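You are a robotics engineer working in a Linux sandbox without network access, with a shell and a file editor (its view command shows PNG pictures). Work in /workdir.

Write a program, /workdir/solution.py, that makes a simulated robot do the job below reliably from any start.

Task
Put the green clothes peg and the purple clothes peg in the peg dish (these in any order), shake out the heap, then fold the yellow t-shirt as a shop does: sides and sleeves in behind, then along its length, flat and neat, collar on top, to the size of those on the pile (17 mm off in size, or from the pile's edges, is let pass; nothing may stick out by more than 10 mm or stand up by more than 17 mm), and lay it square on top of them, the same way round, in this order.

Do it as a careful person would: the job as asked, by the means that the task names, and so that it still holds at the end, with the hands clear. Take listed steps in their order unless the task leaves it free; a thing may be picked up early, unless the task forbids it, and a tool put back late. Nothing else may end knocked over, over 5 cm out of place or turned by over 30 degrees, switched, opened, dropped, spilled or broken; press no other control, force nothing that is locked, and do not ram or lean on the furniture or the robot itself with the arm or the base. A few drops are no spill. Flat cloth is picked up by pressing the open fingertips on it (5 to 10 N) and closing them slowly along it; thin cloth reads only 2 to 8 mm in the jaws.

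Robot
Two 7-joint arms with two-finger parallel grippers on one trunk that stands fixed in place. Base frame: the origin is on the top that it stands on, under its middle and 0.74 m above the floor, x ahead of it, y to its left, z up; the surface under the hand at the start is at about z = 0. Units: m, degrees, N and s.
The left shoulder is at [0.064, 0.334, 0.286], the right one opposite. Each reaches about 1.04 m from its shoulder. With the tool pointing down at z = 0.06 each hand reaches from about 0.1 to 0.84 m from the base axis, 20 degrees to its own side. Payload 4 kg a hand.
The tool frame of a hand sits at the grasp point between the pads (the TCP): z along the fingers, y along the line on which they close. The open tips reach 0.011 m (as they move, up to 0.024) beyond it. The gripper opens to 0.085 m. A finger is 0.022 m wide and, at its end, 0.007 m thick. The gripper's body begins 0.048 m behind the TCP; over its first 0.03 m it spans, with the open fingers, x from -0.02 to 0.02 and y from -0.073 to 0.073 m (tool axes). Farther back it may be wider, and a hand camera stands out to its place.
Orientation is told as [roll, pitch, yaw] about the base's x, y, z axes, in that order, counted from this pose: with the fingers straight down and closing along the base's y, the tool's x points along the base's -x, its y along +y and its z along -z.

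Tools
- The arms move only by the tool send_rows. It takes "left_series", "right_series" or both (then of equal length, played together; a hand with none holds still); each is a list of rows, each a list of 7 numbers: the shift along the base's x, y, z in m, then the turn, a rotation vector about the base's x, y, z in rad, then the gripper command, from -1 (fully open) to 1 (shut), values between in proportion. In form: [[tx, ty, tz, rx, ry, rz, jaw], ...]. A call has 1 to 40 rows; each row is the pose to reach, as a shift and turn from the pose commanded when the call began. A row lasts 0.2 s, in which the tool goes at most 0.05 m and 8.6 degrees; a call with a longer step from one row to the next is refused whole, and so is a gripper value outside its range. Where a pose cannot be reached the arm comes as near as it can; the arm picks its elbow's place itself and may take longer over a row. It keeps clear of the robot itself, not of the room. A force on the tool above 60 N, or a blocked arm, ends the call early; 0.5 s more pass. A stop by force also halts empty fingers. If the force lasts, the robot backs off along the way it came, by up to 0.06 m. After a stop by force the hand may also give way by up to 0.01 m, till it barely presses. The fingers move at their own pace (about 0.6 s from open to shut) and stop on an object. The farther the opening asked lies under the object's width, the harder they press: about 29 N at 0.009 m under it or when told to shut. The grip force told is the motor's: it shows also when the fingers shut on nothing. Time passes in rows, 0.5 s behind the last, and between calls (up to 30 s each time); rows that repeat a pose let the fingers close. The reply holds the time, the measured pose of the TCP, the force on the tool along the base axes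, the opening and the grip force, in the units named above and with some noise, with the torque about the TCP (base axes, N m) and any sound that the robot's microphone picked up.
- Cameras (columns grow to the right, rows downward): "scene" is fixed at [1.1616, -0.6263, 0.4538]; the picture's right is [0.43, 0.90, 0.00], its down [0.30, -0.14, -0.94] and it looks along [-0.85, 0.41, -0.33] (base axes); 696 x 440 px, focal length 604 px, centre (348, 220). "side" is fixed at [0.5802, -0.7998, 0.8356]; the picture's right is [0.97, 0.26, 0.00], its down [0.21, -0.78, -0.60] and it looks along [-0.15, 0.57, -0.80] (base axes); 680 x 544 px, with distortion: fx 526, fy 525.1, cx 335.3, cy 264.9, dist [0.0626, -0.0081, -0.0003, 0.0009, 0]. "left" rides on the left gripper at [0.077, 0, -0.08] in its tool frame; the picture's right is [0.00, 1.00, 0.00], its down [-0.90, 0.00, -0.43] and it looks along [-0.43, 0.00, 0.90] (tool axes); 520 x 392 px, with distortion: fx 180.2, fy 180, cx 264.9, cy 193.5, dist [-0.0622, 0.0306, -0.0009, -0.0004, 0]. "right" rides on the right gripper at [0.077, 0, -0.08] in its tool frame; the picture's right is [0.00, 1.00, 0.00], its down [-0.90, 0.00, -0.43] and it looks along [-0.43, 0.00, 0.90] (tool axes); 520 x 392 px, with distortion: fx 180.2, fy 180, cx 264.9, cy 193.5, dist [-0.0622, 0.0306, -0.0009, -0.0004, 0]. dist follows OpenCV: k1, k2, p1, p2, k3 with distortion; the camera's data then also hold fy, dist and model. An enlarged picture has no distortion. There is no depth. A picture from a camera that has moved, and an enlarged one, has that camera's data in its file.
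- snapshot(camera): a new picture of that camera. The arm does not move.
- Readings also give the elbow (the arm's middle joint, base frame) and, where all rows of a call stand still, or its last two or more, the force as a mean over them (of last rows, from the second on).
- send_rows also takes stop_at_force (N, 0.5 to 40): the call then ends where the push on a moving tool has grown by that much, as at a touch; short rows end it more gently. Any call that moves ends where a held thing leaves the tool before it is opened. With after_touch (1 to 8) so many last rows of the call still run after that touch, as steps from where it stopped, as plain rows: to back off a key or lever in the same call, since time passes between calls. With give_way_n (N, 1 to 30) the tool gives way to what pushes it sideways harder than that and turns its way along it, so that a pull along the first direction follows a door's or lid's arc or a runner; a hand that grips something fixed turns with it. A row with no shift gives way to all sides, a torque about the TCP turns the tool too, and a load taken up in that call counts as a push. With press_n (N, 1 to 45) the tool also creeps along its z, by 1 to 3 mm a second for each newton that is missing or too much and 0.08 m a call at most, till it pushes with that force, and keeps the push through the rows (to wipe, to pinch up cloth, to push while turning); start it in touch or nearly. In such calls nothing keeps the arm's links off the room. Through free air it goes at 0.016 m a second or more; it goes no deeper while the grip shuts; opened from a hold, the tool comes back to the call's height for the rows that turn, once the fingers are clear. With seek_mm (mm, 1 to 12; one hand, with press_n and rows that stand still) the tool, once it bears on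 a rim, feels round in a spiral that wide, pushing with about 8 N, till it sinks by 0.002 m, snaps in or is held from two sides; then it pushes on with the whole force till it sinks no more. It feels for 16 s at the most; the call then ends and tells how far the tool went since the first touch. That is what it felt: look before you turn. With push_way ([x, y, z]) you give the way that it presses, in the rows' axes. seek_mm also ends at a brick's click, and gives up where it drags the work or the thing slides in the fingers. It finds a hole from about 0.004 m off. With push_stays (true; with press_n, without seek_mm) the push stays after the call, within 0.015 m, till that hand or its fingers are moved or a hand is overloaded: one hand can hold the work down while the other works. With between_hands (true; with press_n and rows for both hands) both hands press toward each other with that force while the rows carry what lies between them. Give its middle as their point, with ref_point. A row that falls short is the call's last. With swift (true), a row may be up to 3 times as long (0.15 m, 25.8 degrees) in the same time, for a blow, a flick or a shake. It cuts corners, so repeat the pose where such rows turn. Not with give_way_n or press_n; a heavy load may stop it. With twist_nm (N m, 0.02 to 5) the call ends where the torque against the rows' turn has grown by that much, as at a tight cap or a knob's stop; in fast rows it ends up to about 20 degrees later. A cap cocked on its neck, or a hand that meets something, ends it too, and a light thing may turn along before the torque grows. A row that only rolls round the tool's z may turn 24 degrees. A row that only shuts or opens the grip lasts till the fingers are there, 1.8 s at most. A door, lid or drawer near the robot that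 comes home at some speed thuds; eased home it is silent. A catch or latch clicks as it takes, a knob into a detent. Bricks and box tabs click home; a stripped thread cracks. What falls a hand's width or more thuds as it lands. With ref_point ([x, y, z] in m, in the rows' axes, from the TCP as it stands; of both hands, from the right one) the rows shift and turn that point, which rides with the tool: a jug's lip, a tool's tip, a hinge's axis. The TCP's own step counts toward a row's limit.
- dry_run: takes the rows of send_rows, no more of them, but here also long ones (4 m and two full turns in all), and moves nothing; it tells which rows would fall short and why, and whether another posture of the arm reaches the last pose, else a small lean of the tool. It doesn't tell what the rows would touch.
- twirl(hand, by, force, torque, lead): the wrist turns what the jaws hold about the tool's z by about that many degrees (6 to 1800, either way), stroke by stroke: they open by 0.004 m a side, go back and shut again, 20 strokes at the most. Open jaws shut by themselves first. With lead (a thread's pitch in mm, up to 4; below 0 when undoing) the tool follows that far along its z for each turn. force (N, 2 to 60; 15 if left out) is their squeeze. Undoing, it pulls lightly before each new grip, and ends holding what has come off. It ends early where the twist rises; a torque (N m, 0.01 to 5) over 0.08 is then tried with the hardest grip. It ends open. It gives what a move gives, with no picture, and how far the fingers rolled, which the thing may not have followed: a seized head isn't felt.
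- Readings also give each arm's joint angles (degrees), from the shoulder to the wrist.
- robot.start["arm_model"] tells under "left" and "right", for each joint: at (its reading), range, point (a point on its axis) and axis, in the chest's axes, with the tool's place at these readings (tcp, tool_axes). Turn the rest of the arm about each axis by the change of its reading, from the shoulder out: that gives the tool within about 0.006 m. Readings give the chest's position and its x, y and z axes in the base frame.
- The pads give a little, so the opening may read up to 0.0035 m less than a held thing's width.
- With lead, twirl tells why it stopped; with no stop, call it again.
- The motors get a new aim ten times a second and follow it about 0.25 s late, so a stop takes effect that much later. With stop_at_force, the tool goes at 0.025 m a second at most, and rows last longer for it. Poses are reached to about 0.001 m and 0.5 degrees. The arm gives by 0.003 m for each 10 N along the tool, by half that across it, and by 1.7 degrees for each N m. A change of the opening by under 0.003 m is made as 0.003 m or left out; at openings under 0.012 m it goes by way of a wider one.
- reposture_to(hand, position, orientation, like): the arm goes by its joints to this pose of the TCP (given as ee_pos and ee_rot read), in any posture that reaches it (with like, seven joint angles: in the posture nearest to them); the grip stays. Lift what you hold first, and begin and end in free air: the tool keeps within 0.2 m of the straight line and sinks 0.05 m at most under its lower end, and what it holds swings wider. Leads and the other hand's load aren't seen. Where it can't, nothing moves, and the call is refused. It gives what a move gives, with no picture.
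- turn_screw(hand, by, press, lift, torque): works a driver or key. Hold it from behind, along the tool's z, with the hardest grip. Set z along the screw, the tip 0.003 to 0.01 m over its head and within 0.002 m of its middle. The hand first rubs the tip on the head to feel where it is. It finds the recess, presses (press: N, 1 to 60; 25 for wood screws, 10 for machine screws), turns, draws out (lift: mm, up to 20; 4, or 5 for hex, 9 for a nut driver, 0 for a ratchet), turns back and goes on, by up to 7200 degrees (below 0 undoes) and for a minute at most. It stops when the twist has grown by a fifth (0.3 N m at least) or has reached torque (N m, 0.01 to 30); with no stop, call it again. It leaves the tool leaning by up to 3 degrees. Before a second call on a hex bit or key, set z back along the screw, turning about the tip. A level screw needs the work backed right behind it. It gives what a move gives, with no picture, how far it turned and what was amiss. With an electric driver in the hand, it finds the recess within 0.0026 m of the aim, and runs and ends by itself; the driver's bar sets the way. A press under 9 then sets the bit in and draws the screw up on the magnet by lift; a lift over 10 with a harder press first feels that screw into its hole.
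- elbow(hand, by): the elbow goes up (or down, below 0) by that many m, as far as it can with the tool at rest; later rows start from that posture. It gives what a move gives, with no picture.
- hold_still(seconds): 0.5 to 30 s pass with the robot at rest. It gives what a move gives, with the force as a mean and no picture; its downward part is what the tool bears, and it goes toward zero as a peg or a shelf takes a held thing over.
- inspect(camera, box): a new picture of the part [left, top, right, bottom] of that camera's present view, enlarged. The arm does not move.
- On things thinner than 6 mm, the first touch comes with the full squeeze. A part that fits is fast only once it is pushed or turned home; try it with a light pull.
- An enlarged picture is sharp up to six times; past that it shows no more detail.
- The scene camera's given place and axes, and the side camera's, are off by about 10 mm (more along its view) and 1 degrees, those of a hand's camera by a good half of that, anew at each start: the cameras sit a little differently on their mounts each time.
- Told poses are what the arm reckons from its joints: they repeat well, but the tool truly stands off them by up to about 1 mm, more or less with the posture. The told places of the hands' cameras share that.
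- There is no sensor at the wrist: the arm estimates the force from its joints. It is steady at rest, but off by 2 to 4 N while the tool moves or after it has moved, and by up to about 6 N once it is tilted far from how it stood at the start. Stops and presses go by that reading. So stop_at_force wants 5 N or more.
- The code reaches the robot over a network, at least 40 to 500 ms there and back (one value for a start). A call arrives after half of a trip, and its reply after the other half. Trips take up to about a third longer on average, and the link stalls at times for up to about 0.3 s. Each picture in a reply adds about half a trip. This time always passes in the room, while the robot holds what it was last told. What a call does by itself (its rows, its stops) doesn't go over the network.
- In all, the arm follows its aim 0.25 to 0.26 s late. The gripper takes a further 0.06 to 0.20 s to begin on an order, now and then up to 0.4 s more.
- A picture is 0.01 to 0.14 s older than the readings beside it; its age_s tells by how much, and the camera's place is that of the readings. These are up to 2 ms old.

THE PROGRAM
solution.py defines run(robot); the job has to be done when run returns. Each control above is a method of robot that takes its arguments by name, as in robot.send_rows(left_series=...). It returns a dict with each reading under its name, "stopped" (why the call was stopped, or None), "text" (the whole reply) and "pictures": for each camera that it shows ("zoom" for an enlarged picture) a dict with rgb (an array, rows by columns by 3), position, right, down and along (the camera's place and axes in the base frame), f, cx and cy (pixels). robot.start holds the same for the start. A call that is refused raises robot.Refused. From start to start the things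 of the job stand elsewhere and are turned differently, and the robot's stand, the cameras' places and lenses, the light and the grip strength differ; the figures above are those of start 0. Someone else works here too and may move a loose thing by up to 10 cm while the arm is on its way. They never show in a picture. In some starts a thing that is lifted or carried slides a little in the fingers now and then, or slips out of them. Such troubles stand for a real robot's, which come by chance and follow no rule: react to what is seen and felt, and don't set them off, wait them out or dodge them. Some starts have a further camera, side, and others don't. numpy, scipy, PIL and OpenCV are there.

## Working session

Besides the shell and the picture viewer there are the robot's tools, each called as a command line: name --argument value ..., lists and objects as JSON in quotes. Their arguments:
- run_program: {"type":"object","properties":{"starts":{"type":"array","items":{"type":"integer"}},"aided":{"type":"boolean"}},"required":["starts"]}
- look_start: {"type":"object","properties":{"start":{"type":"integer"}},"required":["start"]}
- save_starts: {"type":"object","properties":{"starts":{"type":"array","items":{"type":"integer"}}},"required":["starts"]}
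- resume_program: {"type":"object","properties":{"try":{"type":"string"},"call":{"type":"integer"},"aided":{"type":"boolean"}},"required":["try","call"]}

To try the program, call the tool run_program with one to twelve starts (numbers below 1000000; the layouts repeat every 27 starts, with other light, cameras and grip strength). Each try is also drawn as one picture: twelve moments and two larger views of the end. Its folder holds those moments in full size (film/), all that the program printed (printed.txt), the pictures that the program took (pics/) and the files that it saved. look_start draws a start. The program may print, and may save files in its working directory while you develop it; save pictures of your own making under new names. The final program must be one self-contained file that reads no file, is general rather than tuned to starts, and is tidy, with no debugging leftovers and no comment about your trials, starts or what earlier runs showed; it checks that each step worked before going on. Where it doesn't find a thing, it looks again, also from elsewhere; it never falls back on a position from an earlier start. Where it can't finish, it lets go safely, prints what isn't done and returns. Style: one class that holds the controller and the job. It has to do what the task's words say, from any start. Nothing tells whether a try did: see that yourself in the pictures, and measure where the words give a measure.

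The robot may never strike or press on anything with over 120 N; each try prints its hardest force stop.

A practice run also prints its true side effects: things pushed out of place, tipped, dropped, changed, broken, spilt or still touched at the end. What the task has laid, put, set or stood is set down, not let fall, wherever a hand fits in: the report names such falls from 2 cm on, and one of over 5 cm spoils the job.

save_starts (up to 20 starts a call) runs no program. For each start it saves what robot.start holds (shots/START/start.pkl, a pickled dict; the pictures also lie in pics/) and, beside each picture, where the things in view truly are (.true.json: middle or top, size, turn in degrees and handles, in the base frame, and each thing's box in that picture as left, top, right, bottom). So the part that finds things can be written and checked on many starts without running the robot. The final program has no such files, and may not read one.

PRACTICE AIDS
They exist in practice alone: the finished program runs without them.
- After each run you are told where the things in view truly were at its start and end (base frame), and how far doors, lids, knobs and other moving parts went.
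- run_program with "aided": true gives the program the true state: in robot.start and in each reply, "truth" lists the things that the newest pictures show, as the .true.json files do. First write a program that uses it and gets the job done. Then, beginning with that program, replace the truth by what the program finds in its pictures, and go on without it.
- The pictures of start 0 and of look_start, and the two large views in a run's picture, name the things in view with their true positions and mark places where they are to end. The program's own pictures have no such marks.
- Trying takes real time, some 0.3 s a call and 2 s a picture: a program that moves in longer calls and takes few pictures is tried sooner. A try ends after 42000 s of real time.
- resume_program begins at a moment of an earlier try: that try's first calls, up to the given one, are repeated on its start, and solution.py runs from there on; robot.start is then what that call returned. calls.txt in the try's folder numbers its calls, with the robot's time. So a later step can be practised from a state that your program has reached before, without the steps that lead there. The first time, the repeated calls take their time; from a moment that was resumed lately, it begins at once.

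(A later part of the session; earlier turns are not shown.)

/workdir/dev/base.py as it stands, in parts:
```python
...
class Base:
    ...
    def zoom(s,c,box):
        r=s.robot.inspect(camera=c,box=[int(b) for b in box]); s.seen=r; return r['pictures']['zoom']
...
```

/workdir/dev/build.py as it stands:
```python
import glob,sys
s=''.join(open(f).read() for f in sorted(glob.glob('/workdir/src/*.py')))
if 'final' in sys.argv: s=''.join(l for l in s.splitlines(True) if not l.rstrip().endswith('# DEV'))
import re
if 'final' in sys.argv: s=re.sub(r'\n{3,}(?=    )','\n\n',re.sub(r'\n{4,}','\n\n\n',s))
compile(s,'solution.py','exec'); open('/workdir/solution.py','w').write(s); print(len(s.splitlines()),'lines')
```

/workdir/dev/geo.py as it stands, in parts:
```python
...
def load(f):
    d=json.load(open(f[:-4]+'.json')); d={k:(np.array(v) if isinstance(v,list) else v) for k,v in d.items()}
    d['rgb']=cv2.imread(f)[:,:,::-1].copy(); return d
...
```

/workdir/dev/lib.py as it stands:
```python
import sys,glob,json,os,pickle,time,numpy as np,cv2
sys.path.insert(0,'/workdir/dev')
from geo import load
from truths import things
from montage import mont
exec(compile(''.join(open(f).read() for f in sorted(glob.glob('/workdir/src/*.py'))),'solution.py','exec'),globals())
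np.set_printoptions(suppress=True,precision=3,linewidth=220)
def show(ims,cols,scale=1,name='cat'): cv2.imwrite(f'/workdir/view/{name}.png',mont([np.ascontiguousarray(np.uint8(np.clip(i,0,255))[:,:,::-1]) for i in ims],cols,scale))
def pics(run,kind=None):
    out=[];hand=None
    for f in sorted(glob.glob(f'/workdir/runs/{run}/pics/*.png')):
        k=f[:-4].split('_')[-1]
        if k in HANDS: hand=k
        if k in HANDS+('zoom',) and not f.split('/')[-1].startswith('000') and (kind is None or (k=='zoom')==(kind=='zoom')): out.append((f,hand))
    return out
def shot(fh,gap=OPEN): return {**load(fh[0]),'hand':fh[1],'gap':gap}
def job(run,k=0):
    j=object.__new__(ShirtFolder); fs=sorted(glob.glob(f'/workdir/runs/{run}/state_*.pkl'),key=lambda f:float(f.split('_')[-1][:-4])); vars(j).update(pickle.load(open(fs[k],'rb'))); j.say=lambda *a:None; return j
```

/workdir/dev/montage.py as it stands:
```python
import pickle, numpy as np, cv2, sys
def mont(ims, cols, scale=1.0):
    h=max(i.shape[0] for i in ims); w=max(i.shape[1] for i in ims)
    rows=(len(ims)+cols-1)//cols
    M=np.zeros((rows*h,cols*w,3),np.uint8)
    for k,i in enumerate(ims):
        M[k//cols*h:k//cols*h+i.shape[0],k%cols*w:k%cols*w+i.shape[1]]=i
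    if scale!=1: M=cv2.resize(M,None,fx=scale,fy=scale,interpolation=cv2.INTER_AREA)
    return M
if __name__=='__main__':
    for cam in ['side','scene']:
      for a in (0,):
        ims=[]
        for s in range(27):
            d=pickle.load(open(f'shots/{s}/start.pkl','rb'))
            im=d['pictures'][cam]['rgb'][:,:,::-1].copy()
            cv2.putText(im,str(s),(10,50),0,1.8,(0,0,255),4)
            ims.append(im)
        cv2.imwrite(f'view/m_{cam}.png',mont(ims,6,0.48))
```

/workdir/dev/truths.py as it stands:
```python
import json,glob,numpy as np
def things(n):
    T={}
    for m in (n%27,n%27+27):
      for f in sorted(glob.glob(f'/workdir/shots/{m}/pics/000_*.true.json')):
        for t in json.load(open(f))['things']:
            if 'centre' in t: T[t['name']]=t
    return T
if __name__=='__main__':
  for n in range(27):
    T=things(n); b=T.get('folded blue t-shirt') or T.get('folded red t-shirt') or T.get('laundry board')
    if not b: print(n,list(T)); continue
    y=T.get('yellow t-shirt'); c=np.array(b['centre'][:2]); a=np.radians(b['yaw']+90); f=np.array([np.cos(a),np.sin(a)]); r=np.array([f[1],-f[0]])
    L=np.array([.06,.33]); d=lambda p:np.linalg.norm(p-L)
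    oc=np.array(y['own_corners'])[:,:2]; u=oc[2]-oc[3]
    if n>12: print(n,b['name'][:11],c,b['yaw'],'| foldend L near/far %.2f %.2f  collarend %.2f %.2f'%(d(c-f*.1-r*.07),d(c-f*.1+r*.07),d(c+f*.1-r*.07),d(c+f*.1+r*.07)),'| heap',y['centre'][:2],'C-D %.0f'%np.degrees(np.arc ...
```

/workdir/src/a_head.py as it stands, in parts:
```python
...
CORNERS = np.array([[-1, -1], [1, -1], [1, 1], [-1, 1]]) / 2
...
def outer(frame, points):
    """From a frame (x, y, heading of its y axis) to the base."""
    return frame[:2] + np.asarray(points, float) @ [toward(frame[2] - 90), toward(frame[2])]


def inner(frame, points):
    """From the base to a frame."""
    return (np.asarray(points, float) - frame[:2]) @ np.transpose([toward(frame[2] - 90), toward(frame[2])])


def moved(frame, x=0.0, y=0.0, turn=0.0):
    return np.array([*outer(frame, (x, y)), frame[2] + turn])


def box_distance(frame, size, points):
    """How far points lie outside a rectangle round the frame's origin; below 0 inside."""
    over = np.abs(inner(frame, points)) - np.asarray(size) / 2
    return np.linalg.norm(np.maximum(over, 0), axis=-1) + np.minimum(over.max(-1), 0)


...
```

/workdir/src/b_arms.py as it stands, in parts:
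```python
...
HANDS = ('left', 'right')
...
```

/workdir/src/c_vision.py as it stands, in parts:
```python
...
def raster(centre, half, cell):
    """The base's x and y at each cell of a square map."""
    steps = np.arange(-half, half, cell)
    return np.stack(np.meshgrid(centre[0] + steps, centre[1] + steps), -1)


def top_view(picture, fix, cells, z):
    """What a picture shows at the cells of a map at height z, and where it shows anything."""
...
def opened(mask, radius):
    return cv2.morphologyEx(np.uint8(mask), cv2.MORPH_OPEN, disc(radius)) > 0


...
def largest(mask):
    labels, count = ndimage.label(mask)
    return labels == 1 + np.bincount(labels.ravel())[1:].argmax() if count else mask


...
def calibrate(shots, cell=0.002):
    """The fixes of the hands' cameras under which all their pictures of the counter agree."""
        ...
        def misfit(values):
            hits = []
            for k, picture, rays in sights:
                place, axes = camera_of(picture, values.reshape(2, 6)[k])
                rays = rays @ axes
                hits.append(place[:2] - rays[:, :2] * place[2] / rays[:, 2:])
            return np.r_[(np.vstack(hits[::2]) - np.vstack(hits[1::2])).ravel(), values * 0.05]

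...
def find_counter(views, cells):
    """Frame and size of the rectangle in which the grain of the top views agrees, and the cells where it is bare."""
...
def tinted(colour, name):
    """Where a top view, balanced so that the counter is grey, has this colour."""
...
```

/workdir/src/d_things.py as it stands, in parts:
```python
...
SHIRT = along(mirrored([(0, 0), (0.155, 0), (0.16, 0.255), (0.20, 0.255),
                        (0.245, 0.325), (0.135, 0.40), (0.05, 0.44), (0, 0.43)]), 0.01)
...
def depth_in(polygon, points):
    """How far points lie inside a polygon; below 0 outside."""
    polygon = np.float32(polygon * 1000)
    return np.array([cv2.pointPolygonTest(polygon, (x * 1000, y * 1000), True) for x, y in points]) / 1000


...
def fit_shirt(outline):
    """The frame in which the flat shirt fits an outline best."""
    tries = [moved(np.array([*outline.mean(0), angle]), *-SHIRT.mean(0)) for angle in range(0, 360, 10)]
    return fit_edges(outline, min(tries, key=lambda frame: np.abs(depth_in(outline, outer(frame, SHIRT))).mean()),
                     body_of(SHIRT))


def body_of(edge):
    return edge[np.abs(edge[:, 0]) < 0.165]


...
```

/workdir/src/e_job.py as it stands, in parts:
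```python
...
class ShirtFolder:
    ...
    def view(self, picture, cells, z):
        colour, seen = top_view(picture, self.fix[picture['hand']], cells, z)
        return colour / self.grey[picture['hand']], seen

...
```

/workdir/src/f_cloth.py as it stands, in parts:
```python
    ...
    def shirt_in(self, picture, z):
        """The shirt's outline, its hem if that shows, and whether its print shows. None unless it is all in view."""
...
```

View /workdir/view/cat.png

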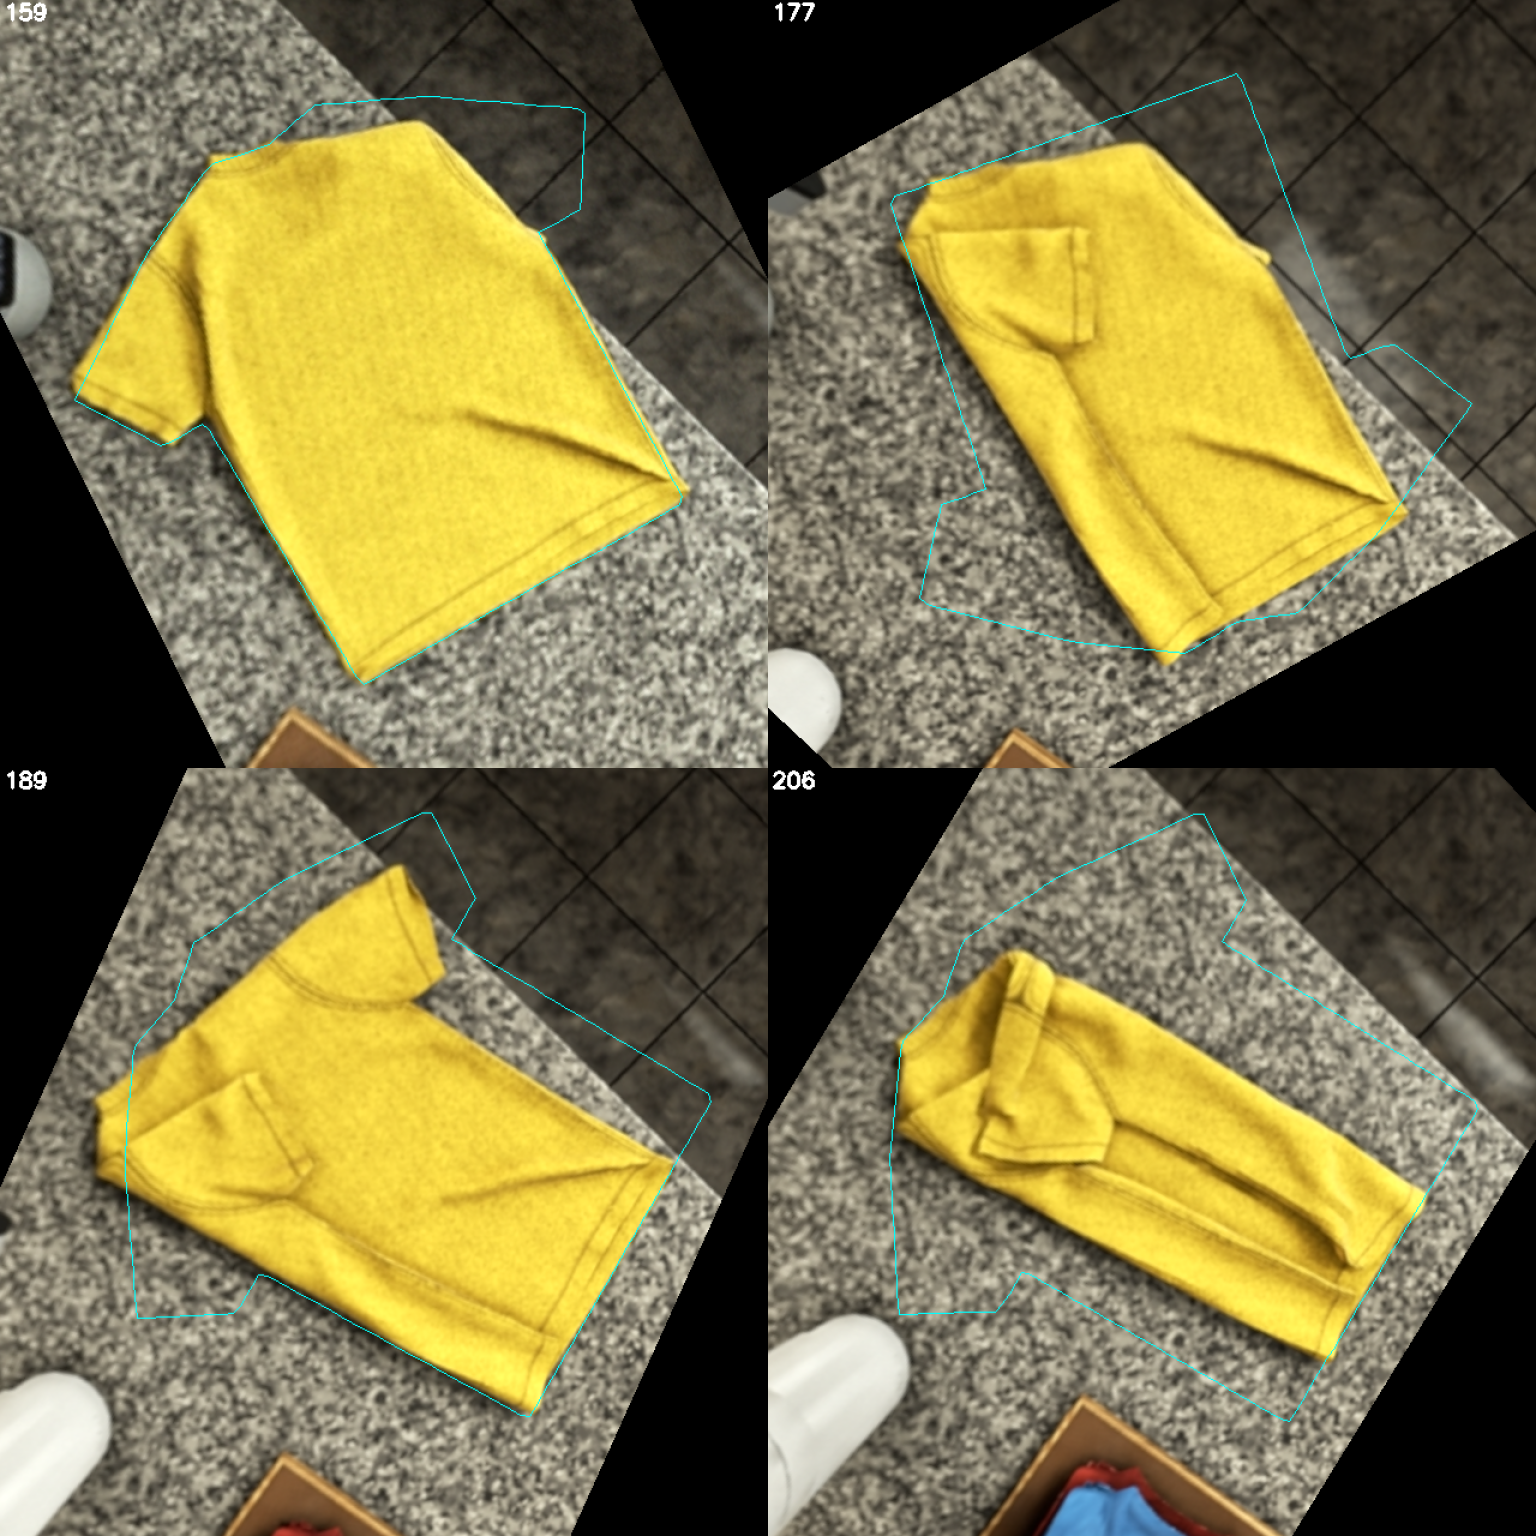

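```bash
cd /workdir/dev; for r in ../runs/0[12]*; do echo -n "$(basename $r):$(ls $r/pics 2>/dev/null | grep -c zoom.png) "; done; echo; nproc; cat > collar.py <<'E'
from lib import *
def work(run):
    try: plain=pics(run,'plain')[:12]; shots=[(h,shot((f,h))) for f,h in plain]; fix,_,_=calibrate(shots)
    except Exception as e: return []
    cells=raster((0.35, 0), 0.85, 0.002)
    views=[top_view(p,fix[h],cells,0) for h,p in shots]
    j=object.__new__(ShirtFolder); j.say=lambda *a:None; j.dev_view=lambda *a:None; j.fix=fix; j.grey={}
    j.counter,j.counter_size,bare=find_counter(views,cells)
    for hand in HANDS: j.grey[hand]=np.median(np.vstack([c[s&bare] for (c,s),sh in zip(views,shots) if sh[0]==hand]),0)
    j.board=np.array([5,5,0.]); out=[]
    for f,h in pics(run,'zoom'):
        P=shot((f,h)); c4=raster((.35,0),.9,.004); c,seen=j.view(P,c4,.005)
        m=largest(opened(tinted(c,'yellow'),1))
        if m.sum()*16e-6<.115: continue
        j.places={'yellow':c4[m].mean(0)}
        r=j.shirt_in(P,.005)
        if r is None: continue
        o=r[0]; fr=fit_shirt(o); off=j.misfit(o,fr,body_of(SHIRT))
        if np.percentile(off,90)>.03: continue
        cc=raster(moved(fr,0,.22),.3,.002); g=outer(fr,(raster((0,.22),.3,.002)).reshape(-1,2)).reshape(cc.shape)
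        im,_=j.view(P,g,.005)
        out.append(dict(run=run,n=f.split('/')[-1][:3],o=o,fr=fr,counter=j.counter,size=j.counter_size,im=np.uint8(np.clip(im*110,0,255))))
    return out
if __name__=='__main__':
    from multiprocessing import Pool
    runs=[r.split('/')[-1] for r in sorted(glob.glob('/workdir/runs/0[12]*')) if len(glob.glob(r+'/pics/*zoom.png'))>12]
    R=sum(Pool(2).map(work,runs,1),[]); pickle.dump(R,open('collar.pkl','wb')); print(len(runs),len(R))
E
time python3 collar.py
```

```text
010_start91:0 011_start0:0 011_start20:0 011_start4:0 011_start7:0 012_start113:0 012_start16:0 012_start160:0 012_start49:0 012_start65:0 012_start94:0 013_start123:0 013_start157:0 013_start166:0 013_start34:0 013_start54:0 013_start98:0 014_start103:0 014_start121:0 014_start135:0 014_start179:0 014_start42:0 014_start70:0 015_start120:0 015_start140:0 015_start163:0 015_start196:0 015_start63:0 015_start85:0 016_start144:0 016_start190:0 016_start223:0 016_start27:0 016_start31:0 016_start48:0 017_start147:0 017_start29:0 017_start35:0 017_start47:0 017_start53:0 017_start55:0 018_start29:0 018_start47:0 018_start53:0 019_start30:0 019_start46:0 019_start56:0 019_start69:0 019_start74:0 019_start80:0 020_start107:0 020_start33:0 020_start41:0 020_start50:0 020_start51:0 020_start75:0 021_start50:0 022_start50:0 023_start50:0 024_start101:0 024_start172:0 024_start36:0 024_start58:0 024_start61:0 024_start72:0 025_start226823:0 025_start318014:0 025_start551933:0 025_start611659:0 025_start657075:0 025_start704341:0 026_start26475:0 026_start469748:0 026_start577671:0 026_start655419:0 026_start744294:0 026_start745333:0 027_start429945:0 027_start508477:0 027_start675176:0 027_start702723:0 027_start72094:0 027_start728018:0 028_start1197:21 028_start129611:20 028_start232280:27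 028_start33392:23 028_start519676:22 028_start587239:19 
2
6 9
real	0m43.481s
user	0m54.401s
sys	0m2.030s
```

```bash
cd /workdir; ls runs/024_start61 runs/020_start50 runs/025_start226823 | head -60; ls dev | tr '\n' ' '; ls view; du -sh runs; df -h /workdir | tail -1
```

```text
runs/020_start50:
calls.txt
film.png
log.txt
printed.txt
solution.py
state_173.pkl
state_223.pkl
state_266.pkl
state_298.pkl
state_330.pkl
state_363.pkl
state_393.pkl
state_397.pkl
state_478.pkl
state_501.pkl
state_68.pkl
stereo_0483.6.pkl
stereo_0506.7.pkl
v_0172.7_a.jpg
v_0172.7_scene.jpg
v_0172.7_side.jpg
v_0210.1_scene.jpg
v_0210.1_side.jpg
v_0222.8_a.jpg
v_0222.8_scene.jpg
v_0222.8_side.jpg
v_0251.5_scene.jpg
v_0251.5_side.jpg
v_0266.5_a.jpg
v_0266.5_scene.jpg
v_0266.5_side.jpg
v_0298.5_a.jpg
v_0298.5_scene.jpg
v_0298.5_side.jpg
v_0329.8_a.jpg
v_0329.8_scene.jpg
v_0329.8_side.jpg
v_0363.1_a.jpg
v_0363.1_scene.jpg
v_0363.1_side.jpg
v_0392.8_a.jpg
v_0392.8_scene.jpg
v_0392.8_side.jpg
v_0430.4_scene.jpg
v_0430.4_side.jpg
v_0477.6_a.jpg
v_0477.6_scene.jpg
v_0477.6_side.jpg
v_0500.7_a.jpg
v_0500.7_scene.jpg
v_0500.7_side.jpg

runs/024_start61:
calls.txt
film.png
log.txt
printed.txt
solution.py
state_164.pkl
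base.py build.py cat.py collar.pkl collar.py core.py counters.pkl counters.py counters2.py counters3.py counters4.py drapes.py e1.py e16.py e17.py e18.py e18b.py e18c.py e2.py e3.py e4.py ed.py ends.py ends2.py fake.py filmends.py fin.py final_025.py final_027.py flips.py gain.py geo.py juts.py lacks.py last.py layouts.py lg lib.py mock.py mock1.py montage.py pinches.py real.py relief.py resumed.py rev.py room.py s33.py seq.py sites.py sites2.py sleeves.py sol_e2.py stacks.py stacks2.py stacks3.py stacks4.py stereo.py tops.py tr.py truths.py votes.py a.png
b.png
cat.png
ends.png
m_scene.png
m_side.png
mock.png
r.png
relief.png
st.png
top.png
tops.png
775M	runs
/dev/vda        252G  2.7G   79G   4% /
```

```bash
cd /workdir/dev; cat > collar2.py <<'E'
from lib import *
R=pickle.load(open('collar.pkl','rb')); ims=[]
for r in R:
    o,fr=r['o'],r['fr']; B=body_of(SHIRT); pts=outer(fr,B); d=depth_in(o,pts); bd=box_distance(r['counter'],r['size'],pts); on=bd<0
    top=B[:,1]>.385
    print(r['run'],r['n'],'p90 %.0f max %.0f'%(np.percentile(np.abs(d[on]),90)*1000,np.abs(d[on]).max()*1000),'top',np.int32(d[top]*1000).tolist(),'beyond',np.int32(np.maximum(bd[top],0)*1000).max())
    im=np.ascontiguousarray(r['im']); cv2.polylines(im,[np.int32((SHIRT-[-.3,-.08])/.002)],True,(0,255,255),1); im=np.ascontiguousarray(im[::-1]); cv2.putText(im,r['run'][9:]+' '+r['n'],(3,14),0,.5,(255,255,255),1); ims.append(im)
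show(ims,5,1.1)
E
python3 collar2.py
```

```text
028_start1197 158 p90 6 max 12 top [-4, -4, -5, -7, -7, -7, -8, -9, -9, -10, -11, -12, -8, -1, 1, -1, 0, 0, -1, -2, -3, -1, 1, 1, -1, -1, 0, 0, 0, -1, -2, -3, -4, -5, -4] beyond 0
028_start1197 174 p90 7 max 11 top [-2, -2, -4, -5, -6, -7, -7, -8, -9, -9, -8, -10, -5, 0, 0, -1, -1, 0, -1, -1, 0, 2, 4, 0, -1, 0, 1, 0, 0, 0, -1, -1, -3, -2, 0] beyond 0
028_start1197 186 p90 8 max 12 top [-4, -5, -7, -8, -8, -8, -9, -9, -10, -10, -8, -10, -8, 0, 1, -1, 0, 1, 0, -1, 0, 3, 1, -3, -3, -2, -1, 0, -1, -1, -2, -2, -3, 0, 0] beyond 0
028_start129611 168 p90 8 max 12 top [-10, -9, -10, -10, -8, -8, -9, -8, -8, -8, -9, -10, -12, -4, 0, 0, 0, 1, 0, -1, 0, 0, 1, -1, -2, -2, -2, -1, -1, -1, 0, -1, -1, 1, 2] beyond 0
028_start232280 166 p90 7 max 15 top [-9, -8, -9, -8, -6, -6, -5, -4, -3, -6, -5, -2, -1, -2, -4, -5, -3, 0, -2, -4, -5, 0, 1, -1, -2, -2, 0, 0, 1, 0, 0, -1, 0, 3, 5] beyond 0
028_start232280 178 p90 6 max 16 top [-11, -9, -8, -6, -3, -4, -5, -5, -5, -6, -6, -3, -1, -3, -5, -6, -4, -1, -3, -5, -5, -1, 0, -4, -4, -3, -2, -1, -1, 0, 0, 0, 0, 4, 4] beyond 0
028_start33392 159 p90 5 max 30 top [-35, -29, -25, -22, -21, -21, -22, -24, -25, -27, -28, -29, -29, -24, -19, -14, -6, 0, -1, -2, 1, 3, 3, -2, -1, -1, -1, -1, 0, 0, 0, -2, -2, 0, 0] beyond 36
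028_start519676 166 p90 8 max 12 top [-12, -11, -11, -11, -10, -8, -7, -6, -7, -8, -7, -3, -3, -4, -5, -5, -4, -2, -3, -4, -3, -1, -1, -6, -7, -7, -6, -5, -5, -4, -3, -3, -2, 0, -1] beyond 0
028_start587239 160 p90 8 max 12 top [-8, -10, -10, -12, -11, -7, -8, -8, -7, -7, -9, -9, -7, -4, -3, -3, -2, 0, 0, 0, 0, 3, 4, 1, -2, 0, 0, 1, 1, 1, 0, 0, 0, 0, 1] beyond 0
```

View /workdir/view/cat.png

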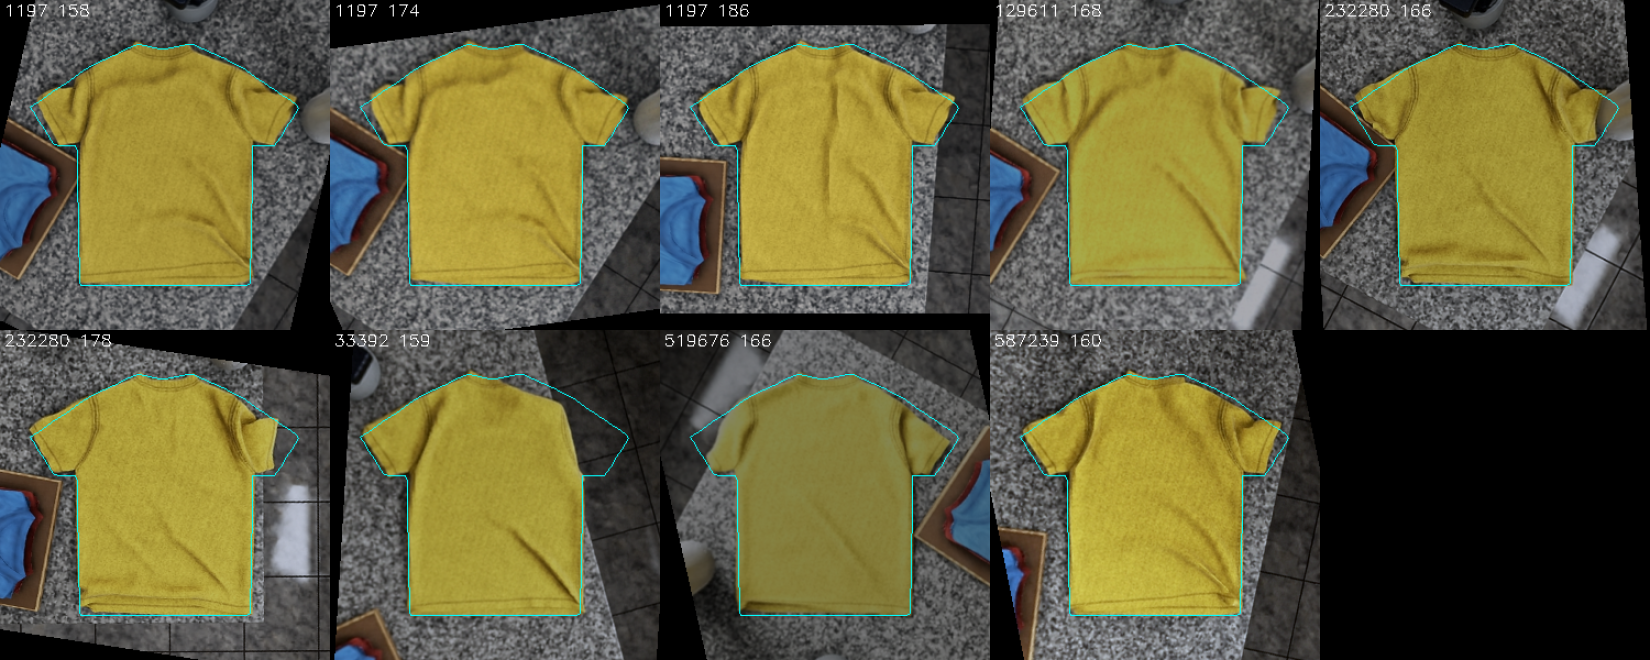

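```bash
cd /workdir/dev; cat > collar3.py <<'E'
from lib import *
ims=[]
for run in sorted(glob.glob('/workdir/runs/0[12]*')):
    if int(run.split('/')[-1][:3])<13: continue
    for f in sorted(glob.glob(run+'/state_*.pkl'),key=lambda f:float(f.split('_')[-1][:-4])):
        try: s=pickle.load(open(f,'rb'))
        except Exception as e: continue
        o=s.get('outline')
        if o is None or cv2.contourArea(np.float32(o))<.118: continue
        fr=fit_shirt(o); B=body_of(SHIRT); pts=outer(fr,B); d=depth_in(o,pts); bd=box_distance(s['counter'],s['counter_size'],pts); on=bd<0
        p90,mx=np.percentile(np.abs(d[on]),90),np.abs(d[on]).max()
        if p90>.02: continue
        top=(B[:,1]>.385)&(np.abs(B[:,0])<.1)
        lack=-d[top&on].min() if (top&on).any() else 0
        print(run[14:],f.split('_')[-1][:-4],'p90 %.0f max %.0f'%(p90*1000,mx*1000),'collar lack on %.0f all %.0f'%(lack*1000,-d[top].min()*1000),'beyond %.0f'%(bd[top].max()*1000),'<<<' if -d[top].min()>.017 else '')
        if -d[top].min()>.016:
            im=np.zeros((300,300,3),np.uint8); Q=lambda p:np.int32((p-[-.3,-.08])/.002)
            cv2.fillPoly(im,[Q(inner(fr,outer(s['counter'],CORNERS*s['counter_size'])))],(70,70,70))
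            cv2.fillPoly(im,[Q(inner(fr,o))],(220,190,40)); cv2.polylines(im,[Q(SHIRT)],True,(0,255,255),1); im=np.ascontiguousarray(im[::-1]); cv2.putText(im,run[14:]+' '+f.split('_')[-1][:-4],(3,14),0,.5,(255,255,255),1); ims.append(im)
show(ims,5,1)
E
python3 collar3.py
```

```text
013_start123 292 p90 5 max 13 collar lack on 13 all 13 beyond -308 
013_start157 302 p90 6 max 28 collar lack on 9 all 9 beyond -286 
013_start166 320 p90 5 max 16 collar lack on 16 all 16 beyond -68 
013_start166 340 p90 5 max 17 collar lack on 17 all 17 beyond -68 
013_start166 365 p90 6 max 18 collar lack on 18 all 18 beyond -70 <<<
013_start34 266 p90 6 max 9 collar lack on 6 all 8 beyond 4 
013_start54 311 p90 12 max 16 collar lack on 16 all 16 beyond -333 
013_start98 271 p90 5 max 10 collar lack on 10 all 10 beyond -289 
014_start103 267 p90 4 max 8 collar lack on 8 all 8 beyond -298 
014_start121 246 p90 4 max 9 collar lack on 9 all 9 beyond -298 
014_start121 266 p90 4 max 9 collar lack on 8 all 8 beyond -298 
014_start135 259 p90 3 max 9 collar lack on 9 all 9 beyond -302 
014_start135 283 p90 3 max 9 collar lack on 9 all 9 beyond -302 
014_start179 279 p90 5 max 16 collar lack on 16 all 16 beyond -267 
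014_start42 294 p90 3 max 6 collar lack on 6 all 6 beyond -282 
014_start70 283 p90 11 max 16 collar lack on 16 all 16 beyond -341 
014_start70 312 p90 12 max 16 collar lack on 16 all 16 beyond -341 
015_start120 301 p90 5 max 11 collar lack on 11 all 11 beyond -287 
015_start140 254 p90 5 max 10 collar lack on 10 all 10 beyond -176 
015_start163 279 p90 7 max 12 collar lack on 12 all 12 beyond -99 
015_start196 304 p90 7 max 36 collar lack on 36 all 84 beyond 27 <<<
015_start196 348 p90 7 max 49 collar lack on 36 all 84 beyond 27 <<<
015_start196 392 p90 7 max 50 collar lack on 35 all 79 beyond 26 <<<
015_start196 436 p90 16 max 53 collar lack on 51 all 73 beyond 18 <<<
015_start196 482 p90 15 max 56 collar lack on 43 all 74 beyond 18 <<<
015_start196 528 p90 17 max 55 collar lack on 50 all 69 beyond 13 <<<
015_start63 287 p90 6 max 11 collar lack on 11 all 11 beyond -100 
015_start63 316 p90 5 max 10 collar lack on 10 all 10 beyond -100 
015_start63 343 p90 5 max 10 collar lack on 10 all 10 beyond -100 
015_start63 371 p90 5 max 10 collar lack on 10 all 10 beyond -100 
015_start63 398 p90 6 max 10 collar lack on 10 all 10 beyond -103 
015_start85 303 p90 6 max 11 collar lack on 11 all 11 beyond -12 
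016_start144 245 p90 7 max 25 collar lack on 7 all 7 beyond -28 
016_start223 252 p90 7 max 12 collar lack on 11 all 11 beyond -42 
016_start27 295 p90 4 max 10 collar lack on 10 all 10 beyond -303 
016_start31 386 p90 5 max 9 collar lack on 7 all 7 beyond -0 
016_start48 265 p90 6 max 15 collar lack on 8 all 10 beyond 13 
017_start147 266 p90 14 max 17 collar lack on 17 all 17 beyond -261 
017_start29 265 p90 8 max 14 collar lack on 14 all 14 beyond -363 
017_start35 345 p90 6 max 19 collar lack on 9 all 9 beyond -3 
017_start47 298 p90 3 max 15 collar lack on 15 all 15 beyond -219 
017_start47 1189 p90 16 max 17 collar lack on 17 all 17 beyond 12 <<<
017_start47 1231 p90 9 max 18 collar lack on 12 all 12 beyond -187 
017_start53 350 p90 6 max 8 collar lack on 7 all 7 beyond -199 
017_start53 394 p90 7 max 9 collar lack on 9 all 9 beyond -68 
017_start55 314 p90 6 max 11 collar lack on 11 all 11 beyond -251 
019_start30 266 p90 6 max 30 collar lack on 10 all 10 beyond -280 
019_start46 261 p90 4 max 21 collar lack on 4 all 4 beyond -212 
019_start56 292 p90 4 max 10 collar lack on 10 all 10 beyond -314 
019_start69 270 p90 6 max 10 collar lack on 10 all 10 beyond -304 
019_start74 322 p90 10 max 15 collar lack on 15 all 15 beyond -190 
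020_start107 283 p90 7 max 15 collar lack on 15 all 15 beyond -68 
020_start33 311 p90 10 max 18 collar lack on 16 all 16 beyond -33 
020_start41 283 p90 4 max 8 collar lack on 8 all 8 beyond -36 
020_start50 266 p90 3 max 4 collar lack on 3 all 5 beyond 9 
020_start51 372 p90 14 max 34 collar lack on 22 all 22 beyond -181 <<<
020_start75 267 p90 8 max 17 collar lack on 11 all 11 beyond -58 
020_start75 300 p90 19 max 59 collar lack on 2 all 52 beyond 24 <<<
024_start101 255 p90 5 max 13 collar lack on 13 all 13 beyond -8 
024_start172 270 p90 8 max 10 collar lack on 9 all 9 beyond -292 
024_start36 258 p90 7 max 15 collar lack on 9 all 9 beyond -273 
024_start36 295 p90 5 max 11 collar lack on 11 all 11 beyond -126 
024_start58 305 p90 9 max 12 collar lack on 12 all 12 beyond 13 
024_start61 257 p90 6 max 10 collar lack on 9 all 9 beyond -46 
024_start72 303 p90 9 max 17 collar lack on 10 all 10 beyond -301 
```

View /workdir/view/cat.png

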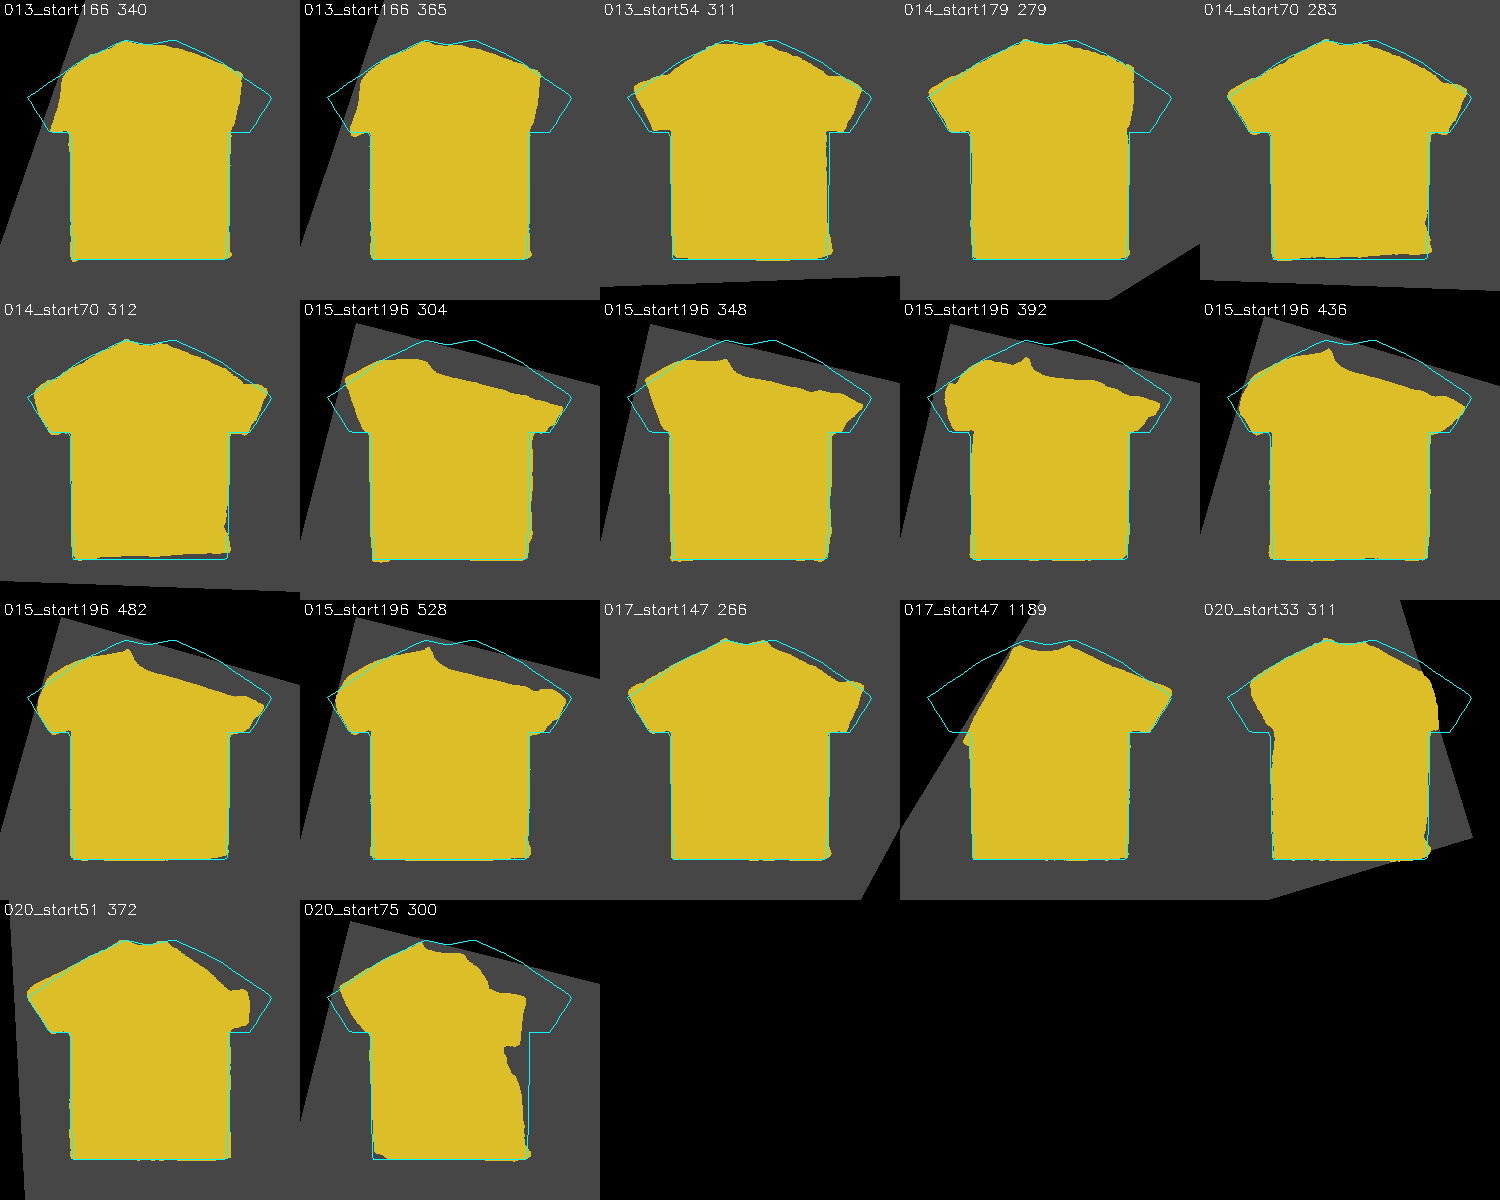

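```bash
cd /workdir; ls runs/015_start196 | grep v_ | tr '\n' ' '; grep -E " lay |sites|shirt" runs/015_start196/log.txt | cut -c1-260 | head -30; cat dev/resumed.py; cat dev/mock.py
```

```text
v_0162.4_a.jpg v_0162.4_scene.jpg v_0162.4_side.jpg v_0200.4_scene.jpg v_0200.4_side.jpg v_0213.5_a.jpg v_0213.5_scene.jpg v_0213.5_side.jpg v_0242.7_scene.jpg v_0242.7_side.jpg v_0258.4_a.jpg v_0258.4_scene.jpg v_0258.4_side.jpg v_0289.6_scene.jpg v_0289.6_side.jpg v_0304.3_a.jpg v_0304.3_scene.jpg v_0304.3_side.jpg v_0332.9_scene.jpg v_0332.9_side.jpg v_0348.0_a.jpg v_0348.0_scene.jpg v_0348.0_side.jpg v_0376.2_scene.jpg v_0376.2_side.jpg v_0391.6_a.jpg v_0391.6_scene.jpg v_0391.6_side.jpg v_0420.8_scene.jpg v_0420.8_side.jpg v_0436.0_a.jpg v_0436.0_scene.jpg v_0436.0_side.jpg v_0466.8_scene.jpg v_0466.8_side.jpg v_0481.7_a.jpg v_0481.7_scene.jpg v_0481.7_side.jpg v_0512.0_scene.jpg v_0512.0_side.jpg v_0527.8_a.jpg v_0527.8_scene.jpg v_0527.8_side.jpg v_0557.7_scene.jpg v_0557.7_side.jpg [429s t=128.9] sites [(3.53, [0.216, 0.102, 15.0]), (4.32, [0.102, 0.038, 30.0]), (4.74, [0.418, 0.006, 105.0]), (5.08, [0.412, 0.022, 120.0]), (5.17, [0.39, -0.003, 90.0]), (5.53, [0.452, 0.358, -120.0]), (5.67, [0.594, 0.102, 165.0]), (5.73, [0.438, 0.212, -
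[500s t=162.4] shirt [  0.241    0.3069 295.3658] body [0.0836 0.2716 0.2819] sleeves 0.23898320994637223 0.2626106179081134 hem False up False [(2.83, 0.256, 0.206, 104, 120, 0.054), (2.9, 0.278, 0.229, 114, 98, 0.034)]
[503s t=162.4] lay 0.9295791595928875 [array([   0.4005,    0.2792, -158.7834]), array([ 0.2231,  0.2059, 21.2166])] [0.2017 0.18   0.    ]
[1778s t=213.5] shirt [  0.487    0.1834 184.2383] body [0.0031 0.1251 0.1323] sleeves 0.05911850315282327 0.06930342864990234 hem True up True [(0.35, 0.31, 0.306, 106, 95, 0.123), (2.91, 0.344, 0.301, 95, 87, 0.022)]
[1779s t=213.5] lay 4.756013790328231 [array([  0.4519,   0.3222, 183.3315]), array([  0.4711,   0.0438, 184.3939])] [ 0.239   0.1081 15.    ]
[2414s t=258.4] shirt [ 0.1898  0.1348 11.5986] body [0.0054 0.0305 0.0499] sleeves 0.024087286922128946 0.014515661228821908 hem True up False [(0.96, 0.29, 0.278, 84, 110, 0.108), (2.53, 0.324, 0.318, 87, 119, 0.008)]
[2417s t=258.4] lay 5.139132407902159 [array([ 0.1766,  0.2612, 32.3558]), array([ 0.2396,  0.01  , 12.8874])] [ 0.239   0.1081 15.    ]
[3095s t=304.3] shirt [ 0.2226  0.1017 14.8643] body [0.0027 0.0677 0.0836] sleeves 0.044210747297872645 0.052199803168910174 hem True up False [(0.4, 0.31, 0.305, 93, 110, 0.113), (3.53, 0.342, 0.31, 110, 79, 0.004)]
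[3096s t=304.3] lay 4.8646969071649515 [array([ 0.2046,  0.2442, 21.8198]), array([ 0.2804, -0.0267, 15.2082])] [ 0.239   0.1081 15.    ]
[3607s t=348.0] shirt [ 0.2214  0.1002 13.7317] body [0.0026 0.0654 0.0835] sleeves 0.04628990464796198 0.0456943359375 hem True up False [(0.36, 0.31, 0.304, 91, 108, 0.101), (2.76, 0.306, 0.29, 78, 118, 0.004)]
[3608s t=348.0] lay 4.882008402273144 [array([ 0.2083,  0.2451, 15.6004]), array([ 0.2747, -0.0276,  8.6392])] [ 0.239   0.1081 15.    ]
[4278s t=391.6] shirt [ 0.2205  0.0989 13.766 ] body [0.0011 0.056  0.0793] sleeves 0.035073188771208914 0.04932044754881628 hem True up False [(0.57, 0.312, 0.307, 100, 112, 0.11), (2.72, 0.302, 0.283, 73, 92, 0.002)]
[4280s t=391.6] lay 4.8823713890017455 [array([ 0.2095,  0.2429, 14.2886]), array([ 0.2779, -0.0287, 17.7516])] [ 0.239   0.1081 15.    ]
[4816s t=436.0] shirt [ 0.2156  0.0986 16.7745] body [0.0023 0.0597 0.0737] sleeves 0.027200038810606064 0.04636514095864255 hem False up False [(2.07, 0.314, 0.31, 99, 105, 0.012), (2.47, 0.312, 0.296, 83, 99, 0.003)]
[4817s t=436.0] lay 4.894619236313375 [array([ 0.1982,  0.2432, 13.2484]), array([ 0.2785, -0.0274, 15.367 ])] [ 0.239   0.1081 15.    ]
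[5300s t=481.7] shirt [ 0.2155  0.0978 16.3412] body [0.0017 0.0606 0.0742] sleeves 0.022751461759612696 0.049717322874289184 hem True up False [(0.7, 0.318, 0.312, 103, 110, 0.096), (2.54, 0.308, 0.294, 81, 105, 0.002)]
[5302s t=481.7] lay 4.886190945788707 [array([ 0.1986,  0.2415, 14.0542]), array([ 0.285 , -0.0281, 23.6602])] [ 0.239   0.1081 15.    ]
[5814s t=527.8] shirt [ 0.2082  0.1009 14.4545] body [0.0012 0.0515 0.0691] sleeves 0.016567804563712676 0.03580932823878821 hem True up False [(0.53, 0.322, 0.316, 102, 91, 0.091), (2.74, 0.314, 0.294, 106, 101, 0.003)]
[5816s t=527.8] lay 4.911668521074525 [array([ 0.1973,  0.2458, 11.1052]), array([ 0.2724, -0.0322, 18.4311])] [ 0.239   0.1081 15.    ]
"""resumed.py state.pkl 'code' : solution.py with a run() that restores the state and runs the code on j"""
import sys,pickle,subprocess,numpy as np
subprocess.run(['python3','/workdir/dev/build.py'])
s=pickle.load(open(sys.argv[1],'rb'))
keep={k:s[k] for k in('fix','grey','counter','counter_size','board','pile','dish','places','shaken','cams','has_side')}
np.set_printoptions(legacy='1.25',precision=8,threshold=100000)
body='\n'.join('    '+l for l in sys.argv[2].strip('\n').split('\n'))
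open('/workdir/solution.py','a').write(f'''

def run(robot):
    from numpy import array, float32
    j = ShirtFolder(robot); vars(j).update({keep!r})
    for h in HANDS: j.sync(h, j.reading[h + '_finger_gap'])
{body}
    print(f'took {{j.clock() - j.t0:.0f}} s', '.' * 1300)
''')
"""whole cloth flow on a kinematic stand-in with ideal outlines"""
from layouts import *
from fake import Fake
import io
HEAP=np.array([(-.014,-.02),(0.01,-.022),(.03,.0),(.04,-.07),(.12,-.075),(.16,-.06),(.17,-.012),(.218,-.01),(.214,.03),(.20,.07),(.16,.06),(.12,.11),(.06,.09),(.01,.04),(-.012,.02),(-.014,-.02)])
def clipx(P,lo,hi): return np.c_[np.clip(P[:,0],lo,hi),P[:,1]]
def ol(P,j):
    cells=raster(P.mean(0),.45,.001); m=np.zeros(cells.shape[:2],'u1'); cv2.fillPoly(m,[np.int32((P-cells[0,0])*1000)],1); return outline_of(largest((m>0)&j.on_counter(cells,-.012)),cells)
class Mock(ShirtFolder):
    def dev_start(s): s.variant=0; s.notes=[]; s.polys=[]; s.worst=0
    def say(s,*a): s.notes.append(a)
    def say_move(s,hands,short,n): pass
    def move(s,path,*a,**k):
        full=[dict(s.at)]
        for p in path: full.append({**full[-1],**p})
        e=strain(full).max()
        if e>0.018:
            import inspect; D=between(full); A={h:arm_model(h,np.array([d[h] for d in D])) for h in HANDS}; o=overlap(A['left'][1],A['right'][1]); q=(A['left'][0]+A['right'][0]+o).argmax()
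            s.notes.append(('STRAIN',inspect.stack()[1].function,'%d/%d l%.0f r%.0f o%.0f'%(q,len(D),A['left'][0][q]*1e3,A['right'][0][q]*1e3,o[q]*1e3)))
            if os.environ.get('V'): print(s.notes[-1],D[q])
        return super().move(path,*a,**k)
    def keep(s): pass
    def dev_shot(s,*a): pass
    def dev_frame(s,*a): pass
    def dev_stereo(s,*a): pass
    def find(s,*a): pass
    def picture(s,*a): pass
    def holds_cloth(s,h): return True
    def pinch(s,path,grips,*a): s.grips=grips; return super().pinch(path,grips,*a)
    def lies_as_seen(s,*a): return True
    def release(s,hands,way,z,*a):
        super().release(hands,way,z,*a)
        if a==(0.018,): s.P=outer(s.pile,CORNERS*PILE)
    def see_shirt(s,half,z=0): s.look(s.places['yellow'],half); o=ol(s.P,s); s.polys.append(s.P); return o,(stretch_between(o,*s.hem) if s.hem is not None else None),s.up
    def knob(s,a,b): return b
    def check_pile(s):
        s.look(s.pile,.18,.07); s.c=getattr(s,'c',0)+1; f=moved(s.pile,.012,-.005,-6) if s.c==1 else s.pile; return outer(f,along(CORNERS[[0,1,2,3,0]]*PILE,.002)),f
    def thickness(s,p): s.look(s.pile,.18,.07); s.k=getattr(s,'k',0)+1; p=raster((0,0),.06,.003).reshape(-1,2); return p,.023+.012*(s.k<2)*np.exp(-((p-(.04,.03))**2).sum(-1)/.03**2)
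    def draw_out(s,step,path,site):
        super().draw_out(step,path,site); shake=step is DRAPE
        if shake: s.P=outer(site,DRAPED); s.hem=outer(site,[(.17,.32),(-.17,.32)]); s.up=bool(np.linalg.norm(s.grips[0][:2])>np.linalg.norm(s.grips[1][:2]))
        else: s.F=moved(site,0,-INSET); s.P=outer(s.F,SHIRT); s.hem=None; s.up=False; s.n=[]
        return True
    def slide(s,path):
        super().slide(path)
        if hasattr(s,'c'): return
        _,_,a,b=[n for n in s.notes if n[0]=='slide'][-1]; s.P=outer(b,inner(a,s.P)); s.F=moved(b,*inner(a,s.F[:2]),s.F[2]-a[2])
    def fetch(s,o,goal):
        p=s.places['yellow']; super().fetch(o,goal); d=(s.places['yellow']-p)*2; k=np.linalg.norm(s.P-s.grips[0][:2],axis=1)<.05; s.P=s.P+d*k[:,None]
    def fold(s,grips,crease,*a):
        r=super().fold(grips,crease,*a); x,y=inner(s.F,crease)
        if r and abs(x)<.05: s.P=outer(s.F,PACKET)
        elif r: s.n.append(int(np.sign(x))); s.P=outer(s.F,folded_in(*s.n))
        return r
def work(n):
    j=layout(n); m=Mock(Fake(n%27)); m.variant=n//27%6
    for k in('counter','counter_size','board','pile','dish'): setattr(m,k,getattr(j,k))
    C,D=j.heap[2:]; m.P=outer(np.array([*D,heading(C-D)+90]),HEAP); m.hem=None; m.up=False; m.places={'yellow':(C+D)/2}; t=time.time()
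    m.home()
    try: m.fold_shirt(); end='ok'
    except RuntimeError as e: end=str(e)
    out=[]
    for a in m.notes:
        if a[0]=='sites': out.append('S'+str([(float(c),int(s[2])) for c,s in a[1][:3]]))
        if a[0]=='lay': out.append('lay %.1f A%s'%(a[1],None if a[3] is None else int(a[3][2])))
        if a[0] in('fold','fetch'): out.append('%s %.1f'%a[:2])
        if a[0]=='slide': out.append('SLIDE %.1f'%a[1]+(' none' if a[3] is None else ' %dmm %ddeg'%(np.linalg.norm(outer(a[3],(0,.27))-outer(a[2],(0,.27)))*1e3,a[3][2]-a[2][2])))
        if a[0]=='effort': out.append('e%.1f'%a[1])
        if a[0]=='packet': out.append('Z')
        if a[0] in('STRAIN','REFUSED','LEANING'): out.append('%s!%s'%a[1:3])
    print(n,int(j.counter[2]),end,'%.0fs'%(time.time()-t),'T%.0f'%m.robot.t,' | '.join(out),flush=True)
    cols=[(255,0,0),(255,160,0),(255,255,0),(0,255,0),(0,255,255),(255,0,255)]
    return cv2.resize(draw(j,[(p,cols[i%6]) for i,p in enumerate(m.polys[1:])],[],str(n)),None,fx=1,fy=1)
if __name__=='__main__':
    from multiprocessing import Pool
    ns=[int(a) for a in sys.argv[1:]] or range(27)
    show(Pool(2).map(work,ns,1),min(5,len(ns)),1.3)
```

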